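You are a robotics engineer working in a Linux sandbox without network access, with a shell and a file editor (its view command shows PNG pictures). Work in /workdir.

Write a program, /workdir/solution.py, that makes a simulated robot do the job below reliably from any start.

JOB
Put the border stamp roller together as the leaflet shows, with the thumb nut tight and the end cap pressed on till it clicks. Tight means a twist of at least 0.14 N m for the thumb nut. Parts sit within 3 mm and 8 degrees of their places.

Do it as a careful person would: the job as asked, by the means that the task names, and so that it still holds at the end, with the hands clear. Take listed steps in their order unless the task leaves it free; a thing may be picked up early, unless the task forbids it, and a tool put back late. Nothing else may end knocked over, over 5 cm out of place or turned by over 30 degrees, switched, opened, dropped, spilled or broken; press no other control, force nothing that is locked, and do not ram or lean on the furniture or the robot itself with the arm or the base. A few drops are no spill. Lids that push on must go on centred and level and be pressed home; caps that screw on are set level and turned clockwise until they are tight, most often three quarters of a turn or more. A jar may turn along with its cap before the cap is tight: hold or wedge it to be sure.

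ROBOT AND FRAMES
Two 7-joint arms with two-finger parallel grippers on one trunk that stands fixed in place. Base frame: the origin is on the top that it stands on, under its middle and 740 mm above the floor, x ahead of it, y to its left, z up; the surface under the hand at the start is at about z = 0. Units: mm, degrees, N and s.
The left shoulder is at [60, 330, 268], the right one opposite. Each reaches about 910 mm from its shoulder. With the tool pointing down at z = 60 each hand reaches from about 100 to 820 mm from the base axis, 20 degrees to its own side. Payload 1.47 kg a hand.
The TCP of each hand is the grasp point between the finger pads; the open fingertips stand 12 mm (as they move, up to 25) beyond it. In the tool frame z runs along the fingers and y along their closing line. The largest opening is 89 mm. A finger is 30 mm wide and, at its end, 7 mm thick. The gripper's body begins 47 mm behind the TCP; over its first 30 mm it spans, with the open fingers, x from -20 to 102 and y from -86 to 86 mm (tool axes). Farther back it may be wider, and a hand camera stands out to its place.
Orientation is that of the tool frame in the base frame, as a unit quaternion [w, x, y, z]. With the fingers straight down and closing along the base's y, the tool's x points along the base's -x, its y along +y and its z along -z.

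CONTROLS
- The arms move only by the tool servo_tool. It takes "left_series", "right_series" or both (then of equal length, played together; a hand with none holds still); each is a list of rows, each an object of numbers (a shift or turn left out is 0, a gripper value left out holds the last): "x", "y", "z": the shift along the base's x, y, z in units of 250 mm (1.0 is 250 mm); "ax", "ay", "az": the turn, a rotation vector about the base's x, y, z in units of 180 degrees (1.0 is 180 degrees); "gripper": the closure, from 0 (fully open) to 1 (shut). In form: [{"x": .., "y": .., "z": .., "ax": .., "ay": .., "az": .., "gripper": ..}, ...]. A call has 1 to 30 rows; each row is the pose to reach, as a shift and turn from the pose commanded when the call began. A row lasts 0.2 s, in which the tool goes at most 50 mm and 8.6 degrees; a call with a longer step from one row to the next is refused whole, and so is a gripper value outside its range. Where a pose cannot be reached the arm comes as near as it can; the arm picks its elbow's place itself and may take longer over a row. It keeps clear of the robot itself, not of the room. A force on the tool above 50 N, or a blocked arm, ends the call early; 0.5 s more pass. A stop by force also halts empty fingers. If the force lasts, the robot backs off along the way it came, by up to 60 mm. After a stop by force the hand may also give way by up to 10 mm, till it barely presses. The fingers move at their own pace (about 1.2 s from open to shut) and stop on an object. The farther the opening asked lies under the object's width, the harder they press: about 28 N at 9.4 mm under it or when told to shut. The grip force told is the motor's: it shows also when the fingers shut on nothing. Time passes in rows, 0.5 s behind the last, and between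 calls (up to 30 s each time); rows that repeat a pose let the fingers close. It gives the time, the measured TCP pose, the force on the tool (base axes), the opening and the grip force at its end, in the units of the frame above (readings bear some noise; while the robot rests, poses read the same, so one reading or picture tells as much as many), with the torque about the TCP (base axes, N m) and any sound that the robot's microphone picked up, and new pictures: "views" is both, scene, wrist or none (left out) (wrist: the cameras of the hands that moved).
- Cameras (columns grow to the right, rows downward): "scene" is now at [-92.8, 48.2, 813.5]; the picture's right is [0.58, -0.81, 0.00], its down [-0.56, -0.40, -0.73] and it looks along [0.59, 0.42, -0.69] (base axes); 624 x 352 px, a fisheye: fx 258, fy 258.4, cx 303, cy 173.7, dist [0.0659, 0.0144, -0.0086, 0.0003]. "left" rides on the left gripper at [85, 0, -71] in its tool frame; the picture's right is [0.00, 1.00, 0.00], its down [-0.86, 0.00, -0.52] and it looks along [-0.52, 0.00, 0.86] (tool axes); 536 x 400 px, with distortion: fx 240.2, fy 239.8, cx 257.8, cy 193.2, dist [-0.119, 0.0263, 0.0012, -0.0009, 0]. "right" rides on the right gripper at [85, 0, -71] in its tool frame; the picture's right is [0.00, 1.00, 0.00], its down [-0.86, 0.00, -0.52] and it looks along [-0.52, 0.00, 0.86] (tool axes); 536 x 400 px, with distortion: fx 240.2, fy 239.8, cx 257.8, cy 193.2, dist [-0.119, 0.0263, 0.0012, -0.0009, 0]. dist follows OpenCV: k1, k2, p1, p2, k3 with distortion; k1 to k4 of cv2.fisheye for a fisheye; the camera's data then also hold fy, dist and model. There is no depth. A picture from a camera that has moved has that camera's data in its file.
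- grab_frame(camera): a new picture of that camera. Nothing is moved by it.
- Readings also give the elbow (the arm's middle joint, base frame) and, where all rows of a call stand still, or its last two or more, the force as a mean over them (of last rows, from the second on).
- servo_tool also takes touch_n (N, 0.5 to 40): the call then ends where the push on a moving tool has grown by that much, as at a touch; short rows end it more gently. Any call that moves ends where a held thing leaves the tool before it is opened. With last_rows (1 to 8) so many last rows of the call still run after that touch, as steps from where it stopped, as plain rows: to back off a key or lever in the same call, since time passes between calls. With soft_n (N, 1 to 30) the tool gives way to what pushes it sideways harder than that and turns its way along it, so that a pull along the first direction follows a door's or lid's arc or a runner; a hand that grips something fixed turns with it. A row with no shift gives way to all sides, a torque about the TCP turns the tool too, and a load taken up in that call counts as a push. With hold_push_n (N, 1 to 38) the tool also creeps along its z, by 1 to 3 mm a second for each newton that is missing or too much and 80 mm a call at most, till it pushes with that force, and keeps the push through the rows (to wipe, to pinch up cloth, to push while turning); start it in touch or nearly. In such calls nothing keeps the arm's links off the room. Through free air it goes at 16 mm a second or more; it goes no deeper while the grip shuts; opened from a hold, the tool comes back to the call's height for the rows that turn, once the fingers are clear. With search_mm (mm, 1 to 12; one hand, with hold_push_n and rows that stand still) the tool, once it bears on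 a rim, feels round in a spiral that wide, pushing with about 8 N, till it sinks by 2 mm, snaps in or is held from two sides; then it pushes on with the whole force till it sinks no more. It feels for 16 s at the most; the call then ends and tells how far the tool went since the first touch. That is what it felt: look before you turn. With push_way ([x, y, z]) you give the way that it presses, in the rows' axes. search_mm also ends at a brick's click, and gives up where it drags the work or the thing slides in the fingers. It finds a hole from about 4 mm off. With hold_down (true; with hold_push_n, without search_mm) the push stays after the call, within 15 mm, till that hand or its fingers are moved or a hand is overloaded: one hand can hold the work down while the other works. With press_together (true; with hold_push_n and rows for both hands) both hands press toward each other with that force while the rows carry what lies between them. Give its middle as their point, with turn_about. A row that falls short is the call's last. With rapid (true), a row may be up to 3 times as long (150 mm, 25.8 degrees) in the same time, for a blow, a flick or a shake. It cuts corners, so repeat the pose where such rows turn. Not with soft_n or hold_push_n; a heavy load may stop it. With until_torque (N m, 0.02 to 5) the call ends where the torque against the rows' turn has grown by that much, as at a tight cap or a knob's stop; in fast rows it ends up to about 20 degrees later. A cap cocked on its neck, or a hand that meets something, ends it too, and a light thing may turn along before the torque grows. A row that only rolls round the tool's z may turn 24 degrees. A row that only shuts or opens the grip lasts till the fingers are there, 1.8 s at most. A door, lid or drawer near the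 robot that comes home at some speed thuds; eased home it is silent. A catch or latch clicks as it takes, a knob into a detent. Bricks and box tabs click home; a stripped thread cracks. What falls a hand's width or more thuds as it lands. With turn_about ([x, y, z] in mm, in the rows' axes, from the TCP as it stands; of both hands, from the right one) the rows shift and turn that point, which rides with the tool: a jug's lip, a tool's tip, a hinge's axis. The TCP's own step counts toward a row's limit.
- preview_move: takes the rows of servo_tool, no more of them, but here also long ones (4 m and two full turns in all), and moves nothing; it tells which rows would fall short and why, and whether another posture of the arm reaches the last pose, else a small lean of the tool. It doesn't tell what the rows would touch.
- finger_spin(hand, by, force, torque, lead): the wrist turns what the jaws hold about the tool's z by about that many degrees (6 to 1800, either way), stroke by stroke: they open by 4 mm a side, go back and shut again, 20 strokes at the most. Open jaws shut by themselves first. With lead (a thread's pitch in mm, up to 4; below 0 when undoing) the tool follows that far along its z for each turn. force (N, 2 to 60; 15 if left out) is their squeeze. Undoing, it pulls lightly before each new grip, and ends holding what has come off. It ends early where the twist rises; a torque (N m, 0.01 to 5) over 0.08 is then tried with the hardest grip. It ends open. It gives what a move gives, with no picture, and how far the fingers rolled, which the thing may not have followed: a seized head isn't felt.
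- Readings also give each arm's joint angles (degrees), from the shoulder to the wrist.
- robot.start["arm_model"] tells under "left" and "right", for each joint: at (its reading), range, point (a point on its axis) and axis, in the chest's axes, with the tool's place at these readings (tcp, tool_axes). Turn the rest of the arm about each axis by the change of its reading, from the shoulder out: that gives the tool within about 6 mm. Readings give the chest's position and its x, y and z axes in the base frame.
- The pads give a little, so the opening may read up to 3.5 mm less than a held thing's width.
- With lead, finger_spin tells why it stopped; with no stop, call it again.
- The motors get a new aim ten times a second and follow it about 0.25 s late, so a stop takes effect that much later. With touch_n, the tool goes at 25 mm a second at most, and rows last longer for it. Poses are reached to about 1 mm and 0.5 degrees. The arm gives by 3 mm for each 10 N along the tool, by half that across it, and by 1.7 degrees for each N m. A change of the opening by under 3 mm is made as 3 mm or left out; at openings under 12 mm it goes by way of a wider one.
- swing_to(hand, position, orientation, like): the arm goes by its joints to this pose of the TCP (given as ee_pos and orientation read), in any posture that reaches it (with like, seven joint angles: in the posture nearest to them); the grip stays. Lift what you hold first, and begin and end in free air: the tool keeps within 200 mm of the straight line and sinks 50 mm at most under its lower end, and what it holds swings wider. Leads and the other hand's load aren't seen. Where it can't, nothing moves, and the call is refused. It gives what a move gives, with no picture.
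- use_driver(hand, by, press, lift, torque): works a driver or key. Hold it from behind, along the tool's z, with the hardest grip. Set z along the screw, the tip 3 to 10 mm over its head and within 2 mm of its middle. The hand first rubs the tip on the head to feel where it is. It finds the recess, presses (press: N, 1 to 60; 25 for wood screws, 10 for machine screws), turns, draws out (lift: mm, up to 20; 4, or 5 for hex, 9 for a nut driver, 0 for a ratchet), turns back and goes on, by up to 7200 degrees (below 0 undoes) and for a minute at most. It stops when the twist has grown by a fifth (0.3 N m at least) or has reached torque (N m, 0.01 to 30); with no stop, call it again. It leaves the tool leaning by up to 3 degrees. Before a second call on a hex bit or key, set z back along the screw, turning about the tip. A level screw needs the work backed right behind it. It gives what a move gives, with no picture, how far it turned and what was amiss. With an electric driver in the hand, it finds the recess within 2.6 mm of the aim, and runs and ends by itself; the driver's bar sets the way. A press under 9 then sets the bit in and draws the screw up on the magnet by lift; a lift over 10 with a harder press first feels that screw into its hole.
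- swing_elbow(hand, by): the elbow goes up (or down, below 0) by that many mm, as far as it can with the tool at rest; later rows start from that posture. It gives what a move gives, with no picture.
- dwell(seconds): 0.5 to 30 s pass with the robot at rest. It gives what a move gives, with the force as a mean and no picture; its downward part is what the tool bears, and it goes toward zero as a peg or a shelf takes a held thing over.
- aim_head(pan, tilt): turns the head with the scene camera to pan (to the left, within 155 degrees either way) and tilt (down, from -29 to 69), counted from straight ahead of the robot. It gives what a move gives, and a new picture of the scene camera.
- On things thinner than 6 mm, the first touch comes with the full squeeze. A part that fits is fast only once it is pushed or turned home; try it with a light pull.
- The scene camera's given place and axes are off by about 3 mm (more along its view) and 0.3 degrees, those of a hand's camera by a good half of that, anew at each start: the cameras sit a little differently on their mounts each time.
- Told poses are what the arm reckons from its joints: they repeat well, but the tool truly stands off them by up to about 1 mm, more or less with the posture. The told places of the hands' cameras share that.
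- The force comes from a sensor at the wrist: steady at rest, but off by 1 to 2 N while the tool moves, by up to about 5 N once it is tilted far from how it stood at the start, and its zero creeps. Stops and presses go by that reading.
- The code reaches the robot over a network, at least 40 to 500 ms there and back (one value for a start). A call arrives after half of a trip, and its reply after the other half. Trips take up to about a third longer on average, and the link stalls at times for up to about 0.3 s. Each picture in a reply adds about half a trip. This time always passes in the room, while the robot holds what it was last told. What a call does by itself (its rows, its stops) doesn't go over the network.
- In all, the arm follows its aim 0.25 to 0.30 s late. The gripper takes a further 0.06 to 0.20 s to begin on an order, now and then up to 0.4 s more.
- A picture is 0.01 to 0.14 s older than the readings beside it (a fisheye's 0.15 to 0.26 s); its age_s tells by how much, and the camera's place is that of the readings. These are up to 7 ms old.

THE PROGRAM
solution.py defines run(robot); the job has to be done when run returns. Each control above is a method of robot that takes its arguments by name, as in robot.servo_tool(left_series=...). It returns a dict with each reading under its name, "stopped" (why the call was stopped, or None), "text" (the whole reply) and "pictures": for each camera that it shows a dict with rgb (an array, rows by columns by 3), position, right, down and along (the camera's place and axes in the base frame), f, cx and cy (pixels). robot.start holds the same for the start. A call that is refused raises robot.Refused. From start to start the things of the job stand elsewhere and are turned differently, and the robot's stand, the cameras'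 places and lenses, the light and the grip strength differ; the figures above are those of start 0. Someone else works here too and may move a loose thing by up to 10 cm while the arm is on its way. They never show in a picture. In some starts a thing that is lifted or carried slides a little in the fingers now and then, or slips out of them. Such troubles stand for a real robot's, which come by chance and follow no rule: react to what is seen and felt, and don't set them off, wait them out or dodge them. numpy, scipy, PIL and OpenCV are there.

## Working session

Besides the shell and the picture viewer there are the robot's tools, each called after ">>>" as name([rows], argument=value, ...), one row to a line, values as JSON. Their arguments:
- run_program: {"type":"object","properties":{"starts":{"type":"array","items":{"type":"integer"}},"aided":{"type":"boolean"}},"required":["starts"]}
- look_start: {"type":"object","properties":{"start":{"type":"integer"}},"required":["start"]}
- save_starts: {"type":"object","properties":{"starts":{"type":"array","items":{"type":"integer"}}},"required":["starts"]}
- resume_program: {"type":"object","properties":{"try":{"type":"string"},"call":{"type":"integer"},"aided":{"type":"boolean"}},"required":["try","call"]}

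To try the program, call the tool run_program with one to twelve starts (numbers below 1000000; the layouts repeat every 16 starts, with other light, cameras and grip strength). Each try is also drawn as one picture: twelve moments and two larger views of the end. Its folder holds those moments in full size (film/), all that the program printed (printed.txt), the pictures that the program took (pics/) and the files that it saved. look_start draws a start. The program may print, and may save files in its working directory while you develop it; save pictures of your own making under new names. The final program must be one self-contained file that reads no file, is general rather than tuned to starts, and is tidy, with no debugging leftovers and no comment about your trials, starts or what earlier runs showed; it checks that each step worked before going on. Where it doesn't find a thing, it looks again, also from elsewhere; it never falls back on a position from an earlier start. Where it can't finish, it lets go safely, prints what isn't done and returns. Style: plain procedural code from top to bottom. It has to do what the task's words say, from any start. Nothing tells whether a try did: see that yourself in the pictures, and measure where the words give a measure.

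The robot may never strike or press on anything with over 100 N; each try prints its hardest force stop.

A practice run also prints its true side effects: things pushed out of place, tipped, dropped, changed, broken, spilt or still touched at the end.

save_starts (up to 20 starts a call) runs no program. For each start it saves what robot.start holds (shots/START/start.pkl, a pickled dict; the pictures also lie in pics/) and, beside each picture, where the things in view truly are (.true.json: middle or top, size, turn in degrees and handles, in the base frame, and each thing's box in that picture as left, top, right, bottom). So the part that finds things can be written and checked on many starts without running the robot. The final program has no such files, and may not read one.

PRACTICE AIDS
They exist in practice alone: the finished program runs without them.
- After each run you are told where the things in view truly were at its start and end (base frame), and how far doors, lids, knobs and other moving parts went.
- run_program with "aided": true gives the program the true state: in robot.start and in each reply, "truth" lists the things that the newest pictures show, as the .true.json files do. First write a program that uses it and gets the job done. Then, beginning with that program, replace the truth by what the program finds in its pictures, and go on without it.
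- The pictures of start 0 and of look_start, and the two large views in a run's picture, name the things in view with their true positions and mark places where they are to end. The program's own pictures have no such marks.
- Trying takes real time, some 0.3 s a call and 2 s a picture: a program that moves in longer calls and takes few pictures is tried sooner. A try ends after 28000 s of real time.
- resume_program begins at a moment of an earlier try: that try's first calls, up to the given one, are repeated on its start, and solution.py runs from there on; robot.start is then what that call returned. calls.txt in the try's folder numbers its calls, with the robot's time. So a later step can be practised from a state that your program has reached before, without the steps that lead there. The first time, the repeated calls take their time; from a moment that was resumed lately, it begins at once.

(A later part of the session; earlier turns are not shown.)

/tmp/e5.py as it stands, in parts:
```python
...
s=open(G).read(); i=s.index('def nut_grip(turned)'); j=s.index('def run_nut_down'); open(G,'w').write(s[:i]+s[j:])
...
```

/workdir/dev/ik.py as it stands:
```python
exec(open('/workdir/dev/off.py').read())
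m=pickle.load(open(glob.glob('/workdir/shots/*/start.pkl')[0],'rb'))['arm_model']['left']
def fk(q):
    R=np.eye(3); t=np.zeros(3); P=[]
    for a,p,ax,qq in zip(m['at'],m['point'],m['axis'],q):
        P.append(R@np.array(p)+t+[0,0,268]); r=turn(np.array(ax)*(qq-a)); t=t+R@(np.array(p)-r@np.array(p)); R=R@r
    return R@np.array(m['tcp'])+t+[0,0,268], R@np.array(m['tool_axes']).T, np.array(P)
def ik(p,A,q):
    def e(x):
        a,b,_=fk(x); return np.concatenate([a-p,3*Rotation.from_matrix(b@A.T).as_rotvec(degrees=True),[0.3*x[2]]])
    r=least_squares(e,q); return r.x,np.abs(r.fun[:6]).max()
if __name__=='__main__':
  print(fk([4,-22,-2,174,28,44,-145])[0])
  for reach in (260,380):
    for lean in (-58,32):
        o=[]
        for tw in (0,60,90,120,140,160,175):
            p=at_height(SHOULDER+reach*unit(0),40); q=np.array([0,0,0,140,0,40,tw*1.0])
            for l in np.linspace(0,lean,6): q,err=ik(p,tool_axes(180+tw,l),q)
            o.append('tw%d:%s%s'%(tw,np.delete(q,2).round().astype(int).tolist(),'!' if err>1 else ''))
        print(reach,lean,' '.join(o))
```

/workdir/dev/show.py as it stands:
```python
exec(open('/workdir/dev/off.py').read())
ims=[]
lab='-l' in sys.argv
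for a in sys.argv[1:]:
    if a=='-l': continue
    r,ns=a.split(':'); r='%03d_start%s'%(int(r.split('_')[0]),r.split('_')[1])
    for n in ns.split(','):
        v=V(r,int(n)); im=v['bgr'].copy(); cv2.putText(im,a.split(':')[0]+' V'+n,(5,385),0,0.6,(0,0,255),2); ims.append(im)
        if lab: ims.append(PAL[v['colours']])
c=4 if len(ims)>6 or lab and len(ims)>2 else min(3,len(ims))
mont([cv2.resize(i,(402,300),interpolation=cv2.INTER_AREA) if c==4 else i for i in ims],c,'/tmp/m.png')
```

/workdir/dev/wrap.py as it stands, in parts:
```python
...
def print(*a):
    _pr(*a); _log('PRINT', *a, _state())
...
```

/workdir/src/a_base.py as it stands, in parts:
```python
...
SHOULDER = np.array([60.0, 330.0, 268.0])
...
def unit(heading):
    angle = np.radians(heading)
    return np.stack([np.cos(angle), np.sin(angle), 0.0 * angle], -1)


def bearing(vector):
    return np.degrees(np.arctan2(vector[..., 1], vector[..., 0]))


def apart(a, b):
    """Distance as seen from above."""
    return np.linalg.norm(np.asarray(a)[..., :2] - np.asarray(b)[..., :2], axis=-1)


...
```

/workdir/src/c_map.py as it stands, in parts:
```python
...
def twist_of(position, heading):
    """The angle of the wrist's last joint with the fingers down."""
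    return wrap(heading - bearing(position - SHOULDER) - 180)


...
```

```bash
cd /workdir && awk '/TEST DROP of the end cap/{f=1} f' runs/040_start109/log.txt | grep  "fit_part" | cut -c1-200; echo; awk '/TEST DROP of the thumb/{f=1} f' runs/040_start105/log.txt | grep  "fit_part\|plan_grip" | cut -c1-230 | head -60; cd dev; python3 show.py 40_109:90,91,96,97,99,100
```

```text
 521.7 #446 fit_part ((V90 V91) end cap [420.2 458.7 8.5])  -> (([421.3 460.3 9.0] R<x-41.3 t90@49>) 0.87)  T[420, 461, 9] y167 t131 
 540.8 #467 fit_part ((V96 V97) end cap [419.8 459.1 10.2])  -> (([418.9 458.1 12.6] R<x-14.1 t54@-138>) 0.96)  T[420, 461, 9] y167 t131 
 564.9 #487 fit_part ((V99 V100) end cap [409.4 435.1 12.1])  -> (([409.2 434.9 13.4] R<x0.1 t0@0>) 0.97)  T[408, 435, 9] y-168 t180 
 665.2 #563 fit_part ((V111 V112) end cap [310.1 624.8 13.4])  -> (([310.0 624.6 14.3] R<x1.2 t0@0>) 0.95)   
 756.1 #627 fit_part ((V121 V122) end cap [310.4 639.7 12.8])  -> (([310.3 639.5 13.1] R<x-1.6 t0@0>) 0.94)  T[310, 640, 9] y-87 t180 
 850.0 #695 fit_part ((V131 V132) end cap [310.8 640.1 13.3])  -> (([310.5 640.0 13.3] R<x-0.8 t0@0>) 0.95)   
 941.3 #760 fit_part ((V141 V142) end cap [310.3 640.2 13.3])  -> (([310.1 640.1 13.1] R<x-0.2 t0@0>) 0.95)   
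1032.7 #825 fit_part ((V151 V152) end cap [310.8 640.0 12.9])  -> (([310.6 639.7 13.6] R<x-1.1 t0@0>) 0.94)  T[310, 640, 9] y-89 t180 
1126.8 #894 fit_part ((V161 V162) end cap [310.6 640.3 12.2])  -> (([310.5 640.2 13.2] R<x-0.2 t0@0>) 0.97)  T[310, 641, 9] y-96 t180 
1219.6 #962 fit_part ((V171 V172) end cap [310.8 640.0 13.8])  -> (([310.5 639.8 13.6] R<x-2.0 t0@0>) 0.91)  T[310, 640, 9] y-99 t180 
1314.6 #1030 fit_part ((V181 V182) end cap [310.4 641.0 12.4])  -> (([310.2 640.8 13.2] R<x-0.7 t0@0>) 0.97)  T[309, 641, 9] y-98 t180 
1407.6 #1096 fit_part ((V191 V192) end cap [310.4 641.3 12.0])  -> (([310.3 641.1 12.7] R<x3.0 t0@0>) 0.96)  T[310, 641, 9] y-99 t180 

 238.0 #239 fit_part ((V50 V51) thumb nut [263.0 93.7 10.1])  -> (([261.0 88.0 14.0] R<x-12.3 t90@78>) 0.73)  T[261, 89, 14] y168 t90 
 238.0 #239 plan_grip (thumb nut ([261.0 88.0 14.0] R<x-12.3 t90@78>) V50)  -> {cost=84.12 position=[258.9 78.3 26.8] heading=77.69 lean=0 put_lean=0.00 room=12 plain=False}   
 260.0 #259 fit_part ((V53 V54) thumb nut [296.2 53.1 14.5])  -> (([295.2 50.0 14.0] R<x-12.2 t90@78>) 0.76)  T[295, 51, 14] y168 t90 
 260.0 #259 plan_grip (thumb nut ([295.2 50.0 14.0] R<x-12.2 t90@78>) V53)  -> {cost=69.09 position=[295.2 50.0 26.8] heading=77.78 lean=0 put_lean=0.00 room=12 plain=False}   
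 279.5 #279 fit_part ((V56 V57) thumb nut [293.2 43.9 14.7])  -> (([292.4 40.9 14.0] R<x-12.6 t90@77>) 0.71)  T[292, 42, 14] y167 t90 
 279.5 #279 plan_grip (thumb nut ([292.4 40.9 14.0] R<x-12.6 t90@77>) V56)  -> {cost=69.09 position=[292.4 40.9 26.8] heading=77.44 lean=0 put_lean=0.00 room=12 plain=False}   
 299.4 #298 fit_part ((V59 V60) thumb nut [294.6 44.0 14.7])  -> (([293.5 41.1 14.0] R<x-12.7 t90@77>) 0.73)  T[294, 42, 14] y167 t90 
 299.4 #298 plan_grip (thumb nut ([293.5 41.1 14.0] R<x-12.7 t90@77>) V59)  -> {cost=69.09 position=[293.5 41.1 26.8] heading=77.29 lean=0 put_lean=0.00 room=12 plain=False}   
 321.9 #319 fit_part ((V62 V63) thumb nut [300.2 42.4 14.7])  -> (([299.1 39.4 14.0] R<x-12.5 t90@77>) 0.75)  T[299, 40, 14] y167 t90 
 321.9 #319 plan_grip (thumb nut ([299.1 39.4 14.0] R<x-12.5 t90@77>) V62)  -> {cost=69.10 position=[299.1 39.4 26.8] heading=77.47 lean=0 put_lean=0.00 room=12 plain=False}   
 341.6 #338 fit_part ((V65 V66) thumb nut [299.5 42.1 15.0])  -> (([298.6 39.3 14.0] R<x-12.1 t90@78>) 0.74)  T[298, 40, 14] y167 t90 
 341.6 #338 plan_grip (thumb nut ([298.6 39.3 14.0] R<x-12.1 t90@78>) V65)  -> {cost=69.09 position=[298.6 39.3 26.8] heading=77.89 lean=0 put_lean=0.00 room=12 plain=False}   
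 366.1 #367 fit_part ((V71 V72) thumb nut [292.9 43.5 15.4])  -> (([292.7 40.5 14.0] R<x-12.3 t90@78>) 0.75)  T[293, 41, 14] y168 t90 
 366.1 #367 plan_grip (thumb nut ([292.7 40.5 14.0] R<x-12.3 t90@78>) V71)  -> {cost=69.52 position=[292.7 40.5 26.8] heading=77.69 lean=0 put_lean=0.00 room=12 plain=False}   
 386.3 #386 fit_part ((V74 V75) thumb nut [295.3 42.5 14.0])  -> (([294.0 39.5 14.0] R<x-12.2 t90@78>) 0.75)  T[294, 40, 14] y168 t90 
 386.3 #386 plan_grip (thumb nut ([294.0 39.5 14.0] R<x-12.2 t90@78>) V74)  -> {cost=69.09 position=[294.0 39.5 26.8] heading=77.80 lean=0 put_lean=0.00 room=12 plain=False}   
 406.0 #405 fit_part ((V77 V78) thumb nut [296.3 42.1 14.3])  -> (([295.2 39.1 14.0] R<x-11.7 t90@78>) 0.76)  T[295, 40, 14] y168 t90 
 406.0 #405 plan_grip (thumb nut ([295.2 39.1 14.0] R<x-11.7 t90@78>) V77)  -> {cost=69.09 position=[295.2 39.1 26.8] heading=78.33 lean=0 put_lean=0.00 room=12 plain=False}   
 425.7 #424 fit_part ((V80 V81) thumb nut [295.9 42.1 15.2])  -> (([294.9 39.3 14.0] R<x-11.3 t90@79>) 0.76)  T[295, 40, 14] y168 t90 
 425.7 #424 plan_grip (thumb nut ([294.9 39.3 14.0] R<x-11.3 t90@79>) V80)  -> {cost=69.09 position=[294.9 39.3 26.8] heading=78.67 lean=0 put_lean=0.00 room=12 plain=False}   
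 444.7 #443 fit_part ((V83 V84) thumb nut [296.2 43.2 14.6])  -> (([295.2 40.3 14.0] R<x-10.7 t90@79>) 0.72)  T[295, 41, 14] y169 t90 
 444.7 #443 plan_grip (thumb nut ([295.2 40.3 14.0] R<x-10.7 t90@79>) V83)  -> {cost=69.09 position=[295.2 40.3 26.8] heading=79.32 lean=0 put_lean=0.00 room=12 plain=False}   
 468.0 #465 fit_part ((V86 V87) thumb nut [296.4 41.6 14.9])  -> (([295.4 38.7 14.0] R<x-10.3 t90@80>) 0.76)  T[295, 39, 14] y169 t90 
 468.0 #465 plan_grip (thumb nut ([295.4 38.7 14.0] R<x-10.3 t90@80>) V86)  -> {cost=69.12 position=[295.4 38.7 26.8] heading=79.71 lean=0 put_lean=0.00 room=12 plain=False}   
 494.2 #496 fit_part ((V92 V93) thumb nut [295.7 43.8 13.3])  -> (([295.4 40.5 14.0] R<x-10.3 t90@80>) 0.80)  T[295, 41, 14] y169 t90 
 494.2 #496 plan_grip (thumb nut ([295.4 40.5 14.0] R<x-10.3 t90@80>) V92)  -> {cost=69.56 position=[295.4 40.5 26.8] heading=79.69 lean=0 put_lean=0.00 room=12 plain=False}   
 517.8 #518 fit_part ((V95 V96) thumb nut [295.9 42.5 15.2])  -> (([295.2 39.7 14.0] R<x-9.5 t90@81>) 0.76)  T[295, 40, 14] y170 t90 
 517.8 #518 plan_grip (thumb nut ([295.2 39.7 14.0] R<x-9.5 t90@81>) V95)  -> {cost=69.08 position=[295.2 39.7 26.8] heading=80.53 lean=0 put_lean=0.00 room=12 plain=False}   
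 538.5 #537 fit_part ((V98 V99) thumb nut [295.9 43.3 15.0])  -> (([295.2 40.2 14.0] R<x-9.8 t90@80>) 0.75)  T[295, 41, 14] y170 t90 
 538.5 #537 plan_grip (thumb nut ([295.2 40.2 14.0] R<x-9.8 t90@80>) V98)  -> {cost=69.10 position=[295.2 40.2 26.8] heading=80.23 lean=0 put_lean=0.00 room=12 plain=False}   
 562.4 #560 fit_part ((V101 V102) thumb nut [296.7 44.0 14.3])  -> (([295.8 40.9 14.0] R<x-9.3 t90@81>) 0.75)  T[296, 42, 14] y170 t90 
 562.4 #560 plan_grip (thumb nut ([295.8 40.9 14.0] R<x-9.3 t90@81>) V101)  -> {cost=69.09 position=[295.8 40.9 26.8] heading=80.66 lean=0 put_lean=0.00 room=12 plain=False}   
 584.1 #581 fit_part ((V104 V105) thumb nut [297.0 43.0 15.3])  -> (([296.0 40.1 14.0] R<x-9.0 t90@81>) 0.71)  T[296, 41, 14] y170 t90 
 584.1 #581 plan_grip (thumb nut ([296.0 40.1 14.0] R<x-9.0 t90@81>) V104)  -> {cost=69.08 position=[296.0 40.1 26.8] heading=80.95 lean=0 put_lean=0.00 room=12 plain=False}   
 604.8 #600 fit_part ((V107 V108) thumb nut [295.9 43.3 14.7])  -> (([295.1 40.2 14.0] R<x-8.8 t90@81>) 0.76)  T[295, 41, 14] y171 t90 
 604.8 #600 plan_grip (thumb nut ([295.1 40.2 14.0] R<x-8.8 t90@81>) V107)  -> {cost=69.10 position=[295.1 40.2 26.8] heading=81.18 lean=0 put_lean=0.00 room=12 plain=False}   
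 632.4 #630 fit_part ((V113 V114) thumb nut [295.4 42.8 14.0])  -> (([295.3 39.6 14.0] R<x-8.6 t90@81>) 0.81)  T[295, 40, 14] y171 t90 
 632.4 #630 plan_grip (thumb nut ([295.3 39.6 14.0] R<x-8.6 t90@81>) V113)  -> {cost=69.60 position=[295.3 39.6 26.8] heading=81.39 lean=0 put_lean=0.00 room=12 plain=False}   
 653.0 #649 fit_part ((V116 V117) thumb nut [296.6 43.6 14.4])  -> (([295.8 40.5 14.0] R<x-8.3 t90@82>) 0.75)  T[296, 41, 14] y171 t90 
 653.0 #649 plan_grip (thumb nut ([295.8 40.5 14.0] R<x-8.3 t90@82>) V116)  -> {cost=69.10 position=[295.8 40.5 26.8] heading=81.74 lean=0 put_lean=0.00 room=12 plain=False}   
 673.1 #670 fit_part ((V119 V120) thumb nut [296.1 43.5 14.5])  -> (([295.5 40.4 14.0] R<x-7.4 t90@83>) 0.77)  T[295, 41, 14] y172 t90 
 673.1 #670 plan_grip (thumb nut ([295.5 40.4 14.0] R<x-7.4 t90@83>) V119)  -> {cost=69.08 position=[295.5 40.4 26.8] heading=82.65 lean=0 put_lean=0.00 room=12 plain=False}   
 693.5 #690 fit_part ((V122 V123) thumb nut [295.7 43.1 14.8])  -> (([295.0 40.0 14.0] R<x-7.9 t90@82>) 0.78)  T[295, 41, 14] y172 t90 
 693.5 #690 plan_grip (thumb nut ([295.0 40.0 14.0] R<x-7.9 t90@82>) V122)  -> {cost=69.11 position=[295.0 40.0 26.8] heading=82.09 lean=0 put_lean=0.00 room=12 plain=False}   
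 715.2 #710 fit_part ((V125 V126) thumb nut [295.8 42.5 14.5])  -> (([295.1 39.4 14.0] R<x-7.4 t90@83>) 0.77)  T[295, 40, 14] y172 t90 
 715.2 #710 plan_grip (thumb nut ([295.1 39.4 14.0] R<x-7.4 t90@83>) V125)  -> {cost=69.09 position=[295.1 39.4 26.8] heading=82.61 lean=0 put_lean=0.00 room=12 plain=False}   
 734.5 #729 fit_part ((V128 V129) thumb nut [296.3 43.9 14.0])  -> (([295.7 40.6 14.0] R<x-7.0 t90@83>) 0.77)  T[295, 41, 14] y172 t90 
 734.5 #729 plan_grip (thumb nut ([295.7 40.6 14.0] R<x-7.0 t90@83>) V128)  -> {cost=69.09 position=[295.7 40.6 26.8] heading=83.03 lean=0 put_lean=0.00 room=12 plain=False}   
 763.9 #762 fit_part ((V134 V135) thumb nut [295.5 42.5 14.7])  -> (([295.5 39.5 14.0] R<x-6.4 t90@84>) 0.80)  T[296, 40, 14] y173 t90 
 763.9 #762 plan_grip (thumb nut ([295.5 39.5 14.0] R<x-6.4 t90@84>) V134)  -> {cost=69.64 position=[295.5 39.5 26.8] heading=83.60 lean=0 put_lean=0.00 room=12 plain=False}   
 785.8 #783 fit_part ((V137 V138) thumb nut [296.1 42.6 15.0])  -> (([295.4 39.6 14.0] R<x-6.2 t90@84>) 0.76)  T[295, 40, 14] y173 t90 
 785.8 #783 plan_grip (thumb nut ([295.4 39.6 14.0] R<x-6.2 t90@84>) V137)  -> {cost=69.09 position=[295.4 39.6 26.8] heading=83.85 lean=0 put_lean=0.00 room=12 plain=False}   
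 805.6 #803 fit_part ((V140 V141) thumb nut [296.0 43.5 15.1])  -> (([295.3 40.5 14.0] R<x-6.1 t90@84>) 0.76)  T[295, 41, 14] y173 t90 
 805.6 #803 plan_grip (thumb nut ([295.3 40.5 14.0] R<x-6.1 t90@84>) V140)  -> {cost=69.10 position=[295.3 40.5 26.8] heading=83.89 lean=0 put_lean=0.00 room=12 plain=False}   
 826.0 #822 fit_part ((V143 V144) thumb nut [295.2 42.9 14.7])  -> (([294.5 39.9 14.0] R<x-6.2 t90@84>) 0.80)  T[295, 40, 14] y173 t90 
 826.0 #822 plan_grip (thumb nut ([294.5 39.9 14.0] R<x-6.2 t90@84>) V143)  -> {cost=68.54 position=[294.9 43.0 36.0] heading=-96.18 lean=32 put_lean=-58.00 room=12 plain=False}   
 857.8 #844 fit_part ((V146 V147) thumb nut [305.6 53.2 6.6])  -> (([306.0 53.6 8.5] R<x7.9 t0@0>) 0.87)  T[306, 53, 9] y133 t0 
 857.8 #844 plan_grip (thumb nut ([306.0 53.6 8.5] R<x7.9 t0@0>) V146)  -> {cost=0.02 position=[306.0 53.6 29.8] heading=-135.95 lean=0 put_lean=0.00 room=12 plain=True}   
1036.9 #947 fit_part ((V155 V156) ink roller [186.0 -225.4 44.4])  -> (([186.1 -225.7 31.0] R<x1.7 t0@0>) 1.00)  T[187, -226, 31] y-20 t0 
1036.9 #947 plan_grip (ink roller ([186.1 -225.7 31.0] R<x1.7 t0@0>) V155)  -> {cost=2.30 position=[186.1 -225.7 57.8] heading=86.82 lean=0 put_lean=0.00 room=12 plain=True}   
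```

View /tmp/m.png

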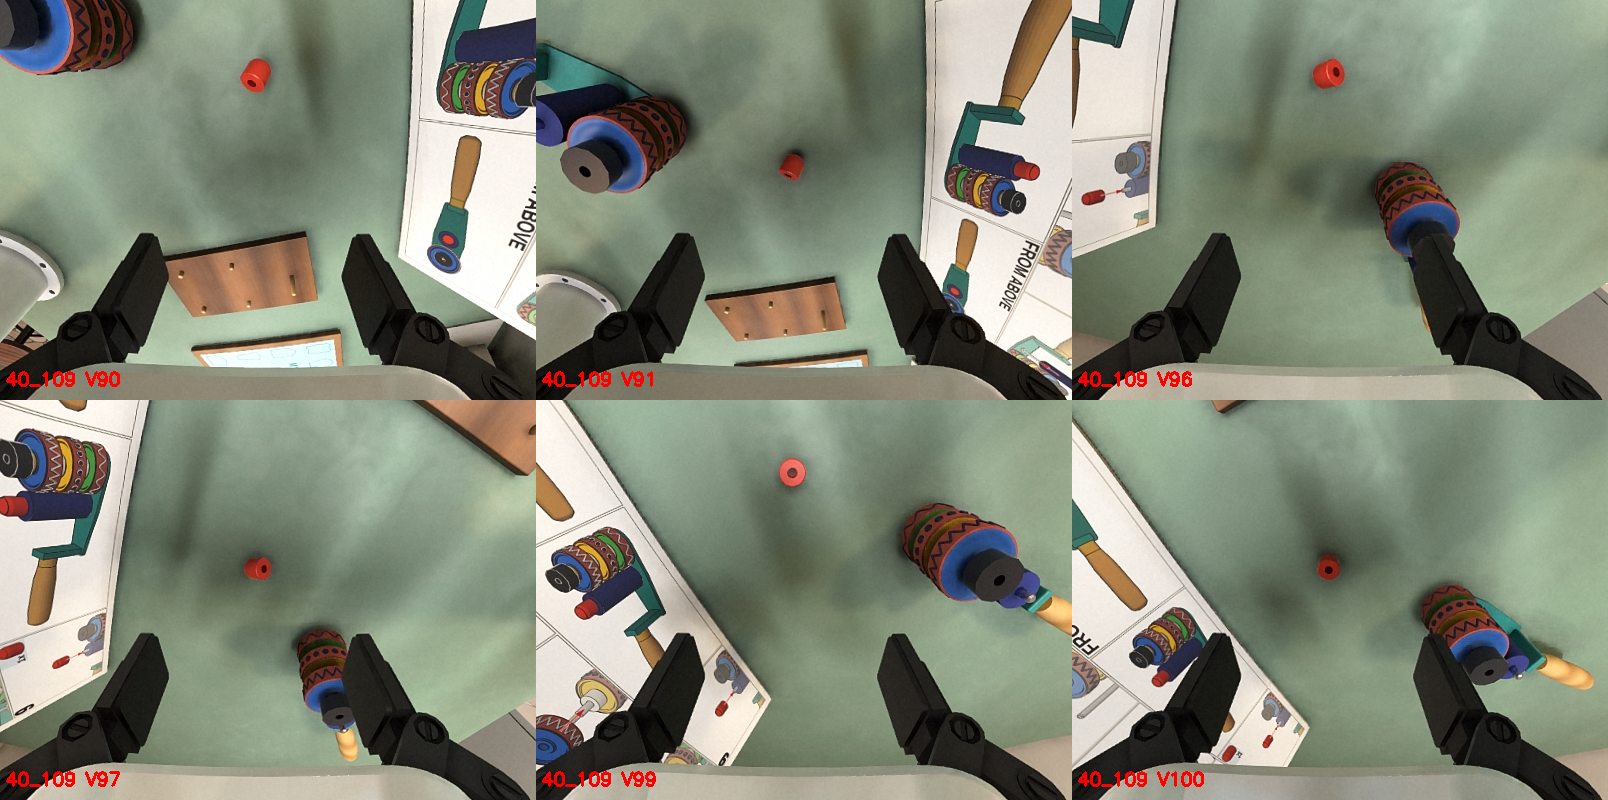

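```bash
cd /workdir/dev && cat > el3.py <<'E'
__name__='x'
exec(open('ik.py').read())
R=[]
for f in sorted(glob.glob('/workdir/runs/0[2-4]*/log.txt')):
    last=None
    for l in open(f):
        mm=re.search(r'\[(-?\d+(?:, -?\d+){6})\]',l)
        if not mm: continue
        q=eval(mm.group(1)); p,A,P_=fk(q); e=P_[3]
        lat=(e-SHOULDER)@unit(bearing(p-SHOULDER)+90); r=apart(p,SHOULDER)
        tw=twist_of(p,bearing(A[:,1])-90)
        cur=(r,lat,tw,e[1],p[2],A[2,2],bearing(p-SHOULDER))
        if last and 'swing_to' not in l and A[2,2]<-0.99 and last[5]<-0.99: R.append(cur+last)
        last=cur
R=np.array(R); print(len(R))
for lo,hi in ((190,250),(250,290),(290,340),(340,400),(400,500),(500,700)):
    m=(R[:,0]>lo)&(R[:,0]<hi); s=R[m]
    k=s[abs(s[:,2]-s[:,9])>50]
    print(lo,hi,m.sum(),'lat pct',np.percentile(s[:,1],[0,5,50,95,100]).round(),'y',np.percentile(s[:,3],[50,95,100]).round(),'slope',np.percentile((k[:,1]-k[:,8])/(k[:,2]-k[:,9]),[0,10,50,90]).round(2) if len(k) else '')
for r in R[np.argsort(-R[:,3])[:25]]: print(r.round(0))
E
python3 el3.py
```

```text
2758
190 250 55 lat pct [-173.  -66.   45.  181.  259.] y [356. 551. 594.] slope [-2.12 -1.81 -0.71 -0.32]
250 290 519 lat pct [-276. -160.  -16.  155.  229.] y [341. 438. 523.] slope [-2.77 -0.66 -0.56 -0.43]
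290 340 909 lat pct [-298. -172.   -6.   98.  269.] y [326. 416. 598.] slope [-3.45 -0.62 -0.28 -0.14]
340 400 833 lat pct [-273.  -78.    2.   57.  233.] y [327. 384. 442.] slope [-1.03 -0.61 -0.13 -0.04]
400 500 304 lat pct [-116.  -44.   11.   68.  170.] y [267. 391. 543.] slope [-1.86 -0.74 -0.03 -0.01]
500 700 138 lat pct [-111.  -59.   25.   99.  110.] y [185. 404. 436.] slope [-1.97 -1.45 -0.17  0.13]
[ 299.  269. -152.  598.   25.   -1.   -4.  226.  259. -153.  594.   23.   -1.   -4.]
[ 299.  266. -152.  597.   85.   -1.   -4.  299.  269. -152.  598.   25.   -1.   -4.]
[ 226.  259. -153.  594.   23.   -1.   -4.  300.   68.  -52.  360.   48.   -1.  -64.]
[ 226.  259. -153.  594.   23.   -1.   -4.  226.  259. -153.  594.   23.   -1.   -4.]
[ 247.  188. -133.  553.  241.   -1.  -21.  234.  178. -129.  550.  121.   -1.  -24.]
[ 234.  178. -129.  550.  121.   -1.  -24.  232.  173. -131.  542.  116.   -1.  -24.]
[450. 170. -78. 543.  24.  -1.  32. 450. 170. -78. 543.  24.  -1.  32.]
[450. 170. -78. 543.  24.  -1.  32. 321. 157. -72. 455.  71.  -1.  36.]
[ 232.  173. -131.  542.  116.   -1.  -24.  232.  173. -131.  542.  116.   -1.  -24.]
[ 232.  173. -131.  542.  116.   -1.  -24.  236.    9.   87.  411.  124.   -1.  -28.]
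[233. 128. -98. 540. 235.  -1. -43. 238. 103. -93. 513. 126.  -1. -47.]
[287. 159. -97. 523. 215.  -1. -33. 280. 137. -93. 494. 129.  -1. -39.]
[ 239.  135. -110.  517.  119.   -1.  -31.  260.   37.    8.  434.  122.   -1.  -38.]
[238. 103. -93. 513. 126.  -1. -47. 230. 101. -94. 509. 117.  -1. -47.]
[ 230.  101.  -94.  509.  117.   -1.  -47.  239.  135. -110.  517.  119.   -1.  -31.]
[230. 101. -94. 509. 117.  -1. -47. 230. 101. -94. 509. 117.  -1. -47.]
[256. 140. -69. 505. 102.  -1. -47. 253. 107. -69. 436.  41.  -1. -47.]
[ 323.  220. -155.  497.  102.   -1.   36.  323.  220. -154.  497.  102.   -1.   36.]
[ 323.  220. -154.  497.  102.   -1.   36.  324.  150.  -72.  434.  104.   -1.   37.]
[ 327.  219. -155.  496.  106.   -1.   36.  320.   39.  137.  342.  101.   -1.   36.]
[280. 137. -93. 494. 129.  -1. -39. 285. 134. -93. 487. 112.  -1. -38.]
[ 320.  215. -154.  492.  101.   -1.   36.  320.   37.  145.  341.  102.   -1.   36.]
[ 322.  215. -155.  492.  105.   -1.   36.  323.  220. -155.  497.  102.   -1.   36.]
[ 322.  213. -156.  490.  100.   -1.   37.  322.  213. -155.  490.  100.   -1.   37.]
[ 322.  213. -155.  490.  100.   -1.   37.  322.  215. -155.  492.  105.   -1.   36.]
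```

```bash
cd /workdir && for s in 101 110; do echo "-- $s"; grep -B7 "yellow wheel is not plain" runs/040_start$s/log.txt | grep -v touch-gl | cut -c1-210 | head -16; done; echo; echo -- 107; awk '/TEST DROP of the end cap/{f=1} f' runs/040_start107/log.txt | cut -c1-200 | head -16; echo -- 110; grep -B3 "frame is not plain\|cannot reach" runs/040_start110/log.txt | cut -c1-260 | head -30
```

```text
-- 101
  13.7 #7   BRIGHT 2 207.00
  15.9 #10   BRIGHT 3 199.00
  17.9 #13   BRIGHT 4 235.00
  17.9 #14   BRIGHT 5 248.00
  20.1 #17   BRIGHT 6 201.00
  28.8 #29 survey ()  -> None   cpu1.0
  33.2 #35 fit_part ((V11 V12) yellow wheel [429.3 680.1 13.9])  -> (([428.1 679.2 7.0] R<x0.7 t0@0>) 0.68)  T[428, 678, 7] y-72 t0 
  46.3 #45 PRINT Setback: the yellow wheel is not plain to see where it was expected. ([428.3 679.8 141.6] -226.31 -0.09) F[0.0 0.1 0.5] Tz0.00 w88.7 J[-73, 15, 31, 116, -10, 52, -83]
--
 112.6 #116 fit_frame (V33 ([255.8 608.0 0.0] R<x91.9 t0@0>))  -> (([255.7 607.7 0.0] R<x91.9 t0@0>) 0.83)  T[253, 697, 40] y-88 t0ax[256.1 608.1] 
 120.3 #118 feel_for_axle (1.80)  -> None   
 128.8 #125   fit_frame (V34 ([255.8 608.0 0.0] R<x91.9 t0@0>))  -> (([256.7 607.8 0.0] R<x92.6 t0@0>) 0.89)  T[252, 697, 40] y-88 t0ax[255.1 608.1] 
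 128.8 #125 is_mounted ((spacer 0.00 58.00 20.00))  -> True  T[256, 608, 25] y-3 t0 T[301, 243, 5] y45 t0 
 128.8 #125 === MOUNT (yellow wheel 0.00 58.00 30.00)
 132.9 #131 PRINT Setback: the yellow wheel is not plain to see where it was expected. ([427.9 679.2 122.0] -208.13 0.39) F[0.5 -0.1 0.2] Tz-0.01 w88.7 J[-29, 15, -15, 117, 5, 48, -75]
-- 110
 134.3 #103 feel_for_axle (1.80)  -> None   
 143.6 #110   fit_frame (V26 ([322.5 518.4 0.0] R<x-140.7 t0@0>))  -> (([322.7 517.7 0.0] R<x-140.7 t0@0>) 0.93)  T[254, 462, 40] y39 t0ax[323.2 518.0] 
 143.6 #110 is_mounted ((spacer 0.00 58.00 20.00))  -> True  T[323, 518, 25] y-178 t0 T[151, 241, 5] y44 t0 
 143.6 #110 === MOUNT (yellow wheel 0.00 58.00 30.00)
 148.3 #116 fit_part ((V27 V28) yellow wheel [340.0 690.0 13.3])  -> (([339.4 689.0 7.0] R<x-3.3 t0@0>) 0.32)  T[340, 689, 7] y35 t0 
 148.3 #116 PRINT Setback: the yellow wheel is not plain to see where it was expected. ([336.2 688.0 121.3] -120.77 -0.24) F[0.1 0.0 0.1] Tz0.01 w88.8 J[-20, 6, -32, 130, 5, 45, 3]

-- 107
 514.9 #384 PRINT Setback: TEST DROP of the end cap. ([302.7 118.1 117.2] -204.37 0.14) F[0.9 -0.1 0.2] Tz0.01 w31.5 J[10, -22, 33, 155, 16, 45, 4]
 522.8 #392   fit_frame (V71 ([247.1 29.0 0.0] R<x85.4 t0@0>))  -> (([246.8 29.0 0.0] R<x85.4 t0@0>) 0.91)  T[254, 117, 40] y-95 t0ax[246.2 28.3] 
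 522.8 #392 recover ()  -> None   
 522.8 #392 === MOUNT (end cap 41.50 73.00 69.00)
 524.6 #395   fit_frame (V72 ([246.8 29.0 0.0] R<x85.4 t0@0>))  -> (([246.7 29.2 0.0] R<x85.4 t0@0>) 0.90)  T[254, 117, 40] y-95 t0ax[246.2 28.3] 
 524.6 #395 is_mounted ((end cap 41.50 73.00 69.00))  -> False  T[259, 188, 9] y-34 t0 
 528.5 #401 PRINT Setback: the end cap is not plain to see where it was expected. ([254.1 13.5 122.2] 85.06 0.07) F[0.8 0.1 0.2] Tz0.01 w88.5 J[31, -10, 28, 146, 7, 44, -42]
 533.9 #408   fit_frame (V76 ([246.7 29.2 0.0] R<x85.4 t0@0>))  -> (([246.9 29.1 0.0] R<x85.4 t0@0>) 0.89)  T[254, 117, 40] y-95 t0ax[246.2 28.3] 
 533.9 #408 recover ()  -> None   
 533.9 #408 === MOUNT (end cap 41.50 73.00 69.00)
 535.7 #411   fit_frame (V77 ([246.9 29.1 0.0] R<x85.4 t0@0>))  -> (([246.7 29.3 0.0] R<x85.4 t0@0>) 0.93)  T[254, 117, 40] y-95 t0ax[246.2 28.3] 
 535.7 #411 is_mounted ((end cap 41.50 73.00 69.00))  -> False  T[259, 188, 9] y-34 t0 
 553.9 #429 survey ()  -> None   
 564.1 #436 PRINT Setback: the end cap is not plain to see where it was expected. ([388.2 32.0 122.2] 65.66 0.22) F[1.0 -0.2 0.3] Tz0.01 w88.5 J[12, 4, 30, 131, -3, 45, -70]
 570.0 #443   fit_frame (V87 ([246.7 29.3 0.0] R<x85.4 t0@0>))  -> (([246.8 29.1 0.0] R<x85.4 t0@0>) 0.92)  T[254, 117, 40] y-95 t0ax[246.2 28.3] 
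 570.0 #443 recover ()  -> None   
-- 110
 196.0 #162 fit_part ((V37 V38) spacer [150.5 241.1 9.6])  -> (([150.9 240.6 5.0] R<x-1.7 t0@0>) 0.97)  T[323, 518, 25] y-178 t0 T[151, 241, 5] y44 t0 
 196.0 #162 plan_grip (spacer ([150.9 240.6 5.0] R<x-1.7 t0@0>) V37)  -> {cost=35.85 position=[153.9 241.7 31.1] heading=199.26 lean=32 put_lean=32.00 room=12 plain=False}   
 196.0 #163 PREVIEW 10 left hand would fall short: row 10 (row 10: the arm would meet the robot's body; short by 6.0 mm and 0.0 degrees; no clear posture reaches the last pose from here; it does with the tool turned by [24.0, 8.0, -16.0] degrees about the base
 196.0 #163 PRINT Setback: the arm cannot reach its aim. ([231.1 168.9 122.3] -140.74 0.65) F[0.0 0.3 -0.1] Tz0.01 w88.8 J[30, -43, 15, 170, 14, 53, 72]
--
 277.3 #231 fit_frame (V52 ([322.9 517.0 0.0] R<x-141.0 t0@0>))  -> (([322.8 517.0 0.0] R<x-141.1 t0@0>) 0.58)  T[254, 462, 40] y39 t0ax[323.2 518.0] 
 279.1 #234 fit_frame (V53 ([209.1 431.7 0.0] R<x32.0 t0@0>))  -> (([208.8 443.0 0.0] R<x27.8 t0@0>) 0.23)  T[254, 462, 40] y39 t0ax[323.2 518.0] 
 279.1 #234 fit_frame (V53 ([225.5 436.4 0.0] R<x36.0 t0@0>))  -> (([216.6 450.5 0.0] R<x25.8 t0@0>) 0.25)  T[254, 462, 40] y39 t0ax[323.2 518.0] 
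 279.1 #234 PRINT Setback: the frame is not plain to see where it was expected. ([263.8 472.6 172.1] -141.10 -0.04) F[0.1 0.4 -0.5] Tz0.00 w51.2 J[-18, -45, -16, 162, -13, 62, 15]
--
 322.3 #272 survey ()  -> None   
 330.4 #276 fit_frame (V64 ([363.7 72.2 0.0] R<x-168.0 t0@0>))  -> (([354.7 73.6 0.0] R<x-165.0 t0@0>) 0.00)  T[254, 462, 40] y39 t0ax[323.2 518.0] 
 330.4 #276 fit_frame (V64 ([263.8 64.8 0.0] R<x4.0 t0@0>))  -> (([247.1 81.0 0.0] R<x-0.9 t0@0>) 0.12)  T[254, 462, 40] y39 t0ax[323.2 518.0] 
 330.4 #276 PRINT Setback: the frame is not plain to see where it was expected. ([291.4 70.4 171.6] -224.56 0.17) F[0.3 0.2 0.0] Tz0.01 w88.5 J[53, -20, -5, 146, -2, 53, 5]
```

```bash
cd /workdir/dev && sed -n '/#231 fit_frame/,/#330/p' ../runs/040_start110/log.txt | cut -c1-200 | head -24; python3 show.py -l 40_107:70,72 40_110:27,28,52,53 40_101:35,36
```

```text
 277.3 #231 fit_frame (V52 ([322.9 517.0 0.0] R<x-141.0 t0@0>))  -> (([322.8 517.0 0.0] R<x-141.1 t0@0>) 0.58)  T[254, 462, 40] y39 t0ax[323.2 518.0] 
 279.1 #234 fit_frame (V53 ([209.1 431.7 0.0] R<x32.0 t0@0>))  -> (([208.8 443.0 0.0] R<x27.8 t0@0>) 0.23)  T[254, 462, 40] y39 t0ax[323.2 518.0] 
 279.1 #234 fit_frame (V53 ([225.5 436.4 0.0] R<x36.0 t0@0>))  -> (([216.6 450.5 0.0] R<x25.8 t0@0>) 0.25)  T[254, 462, 40] y39 t0ax[323.2 518.0] 
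 279.1 #234 PRINT Setback: the frame is not plain to see where it was expected. ([263.8 472.6 172.1] -141.10 -0.04) F[0.1 0.4 -0.5] Tz0.00 w51.2 J[-18, -45, -16, 162, -13, 62, 15]
 280.7 #236     first_reachable (((6.63 [340.0 415.0 24.4] -141.10 0.00) (6.73 [235.0 565.0 24.4] -141.10 0.00) (6.85 [355.0 430.0 24.4] -141.10 0.00) (7.18 [220.0 565.0 24.4] -141.10 0.00) (7.31 [370
 285.4 #239     touch-glide [340.0 415.0 23.9] False under 0.3 ([340.8 414.9 24.6] -155.99 0.22) F[0.3 0.1 -0.2] Tz0.01 w51.2 J[-2, -6, -15, 165, -4, 21, 10]
 288.4 #241   put_down ()  -> None ([340.6 415.2 83.9] -155.99 0.09) F[0.1 0.2 0.1] Tz0.02 w66.5 J[-4, -20, -14, 163, -8, 36, 13]  
 292.0 #245 recover ()  -> None   
 292.0 #245 === MOUNT (blue wheel 0.00 60.00 54.00)
 297.9 #248   fit_frame (V55 ([403.8 55.0 0.0] R<x-72.0 t0@0>))  -> (([426.5 64.4 0.0] R<x-83.7 t0@0>) 0.01)  T[254, 462, 40] y39 t0ax[323.2 518.0] 
 297.9 #248   fit_frame (V55 ([396.1 77.7 0.0] R<x-80.0 t0@0>))  -> (([396.1 77.7 0.0] R<x-80.0 t0@0>) 0.00)  T[254, 462, 40] y39 t0ax[323.2 518.0] 
 297.9 #248 is_mounted ((blue wheel 0.00 60.00 54.00))  -> False  T[340, 415, 7] y-126 t0 
 322.3 #272 survey ()  -> None   
 330.4 #276 fit_frame (V64 ([363.7 72.2 0.0] R<x-168.0 t0@0>))  -> (([354.7 73.6 0.0] R<x-165.0 t0@0>) 0.00)  T[254, 462, 40] y39 t0ax[323.2 518.0] 
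 330.4 #276 fit_frame (V64 ([263.8 64.8 0.0] R<x4.0 t0@0>))  -> (([247.1 81.0 0.0] R<x-0.9 t0@0>) 0.12)  T[254, 462, 40] y39 t0ax[323.2 518.0] 
 330.4 #276 PRINT Setback: the frame is not plain to see where it was expected. ([291.4 70.4 171.6] -224.56 0.17) F[0.3 0.2 0.0] Tz0.01 w88.5 J[53, -20, -5, 146, -2, 53, 5]
 334.2 #280 recover ()  -> None   
 334.2 #280 === MOUNT (blue wheel 0.00 60.00 54.00)
 339.7 #283   fit_frame (V66 ([329.4 514.4 0.0] R<x-144.0 t0@0>))  -> (([323.2 516.5 0.0] R<x-141.2 t0@0>) 0.51)  T[254, 462, 40] y39 t0ax[323.2 518.0] 
 339.7 #283   fit_frame (V66 ([329.2 519.8 0.0] R<x-144.0 t0@0>))  -> (([323.2 516.7 0.0] R<x-141.2 t0@0>) 0.52)  T[254, 462, 40] y39 t0ax[323.2 518.0] 
 339.7 #283 is_mounted ((blue wheel 0.00 60.00 54.00))  -> False  T[340, 415, 7] y-126 t0 
 368.5 #308 survey ()  -> None   
 371.2 #311 fit_frame (V75 ([331.5 509.6 0.0] R<x-148.0 t0@0>))  -> (([322.5 517.2 0.0] R<x-141.0 t0@0>) 0.81)  T[254, 462, 40] y39 t0ax[323.2 518.0] 
 375.9 #317 fit_part ((V76 V77) blue wheel [341.2 413.2 13.9])  -> (([340.5 414.4 7.0] R<x1.4 t0@0>) 0.97)  T[340, 415, 7] y-126 t0 
```

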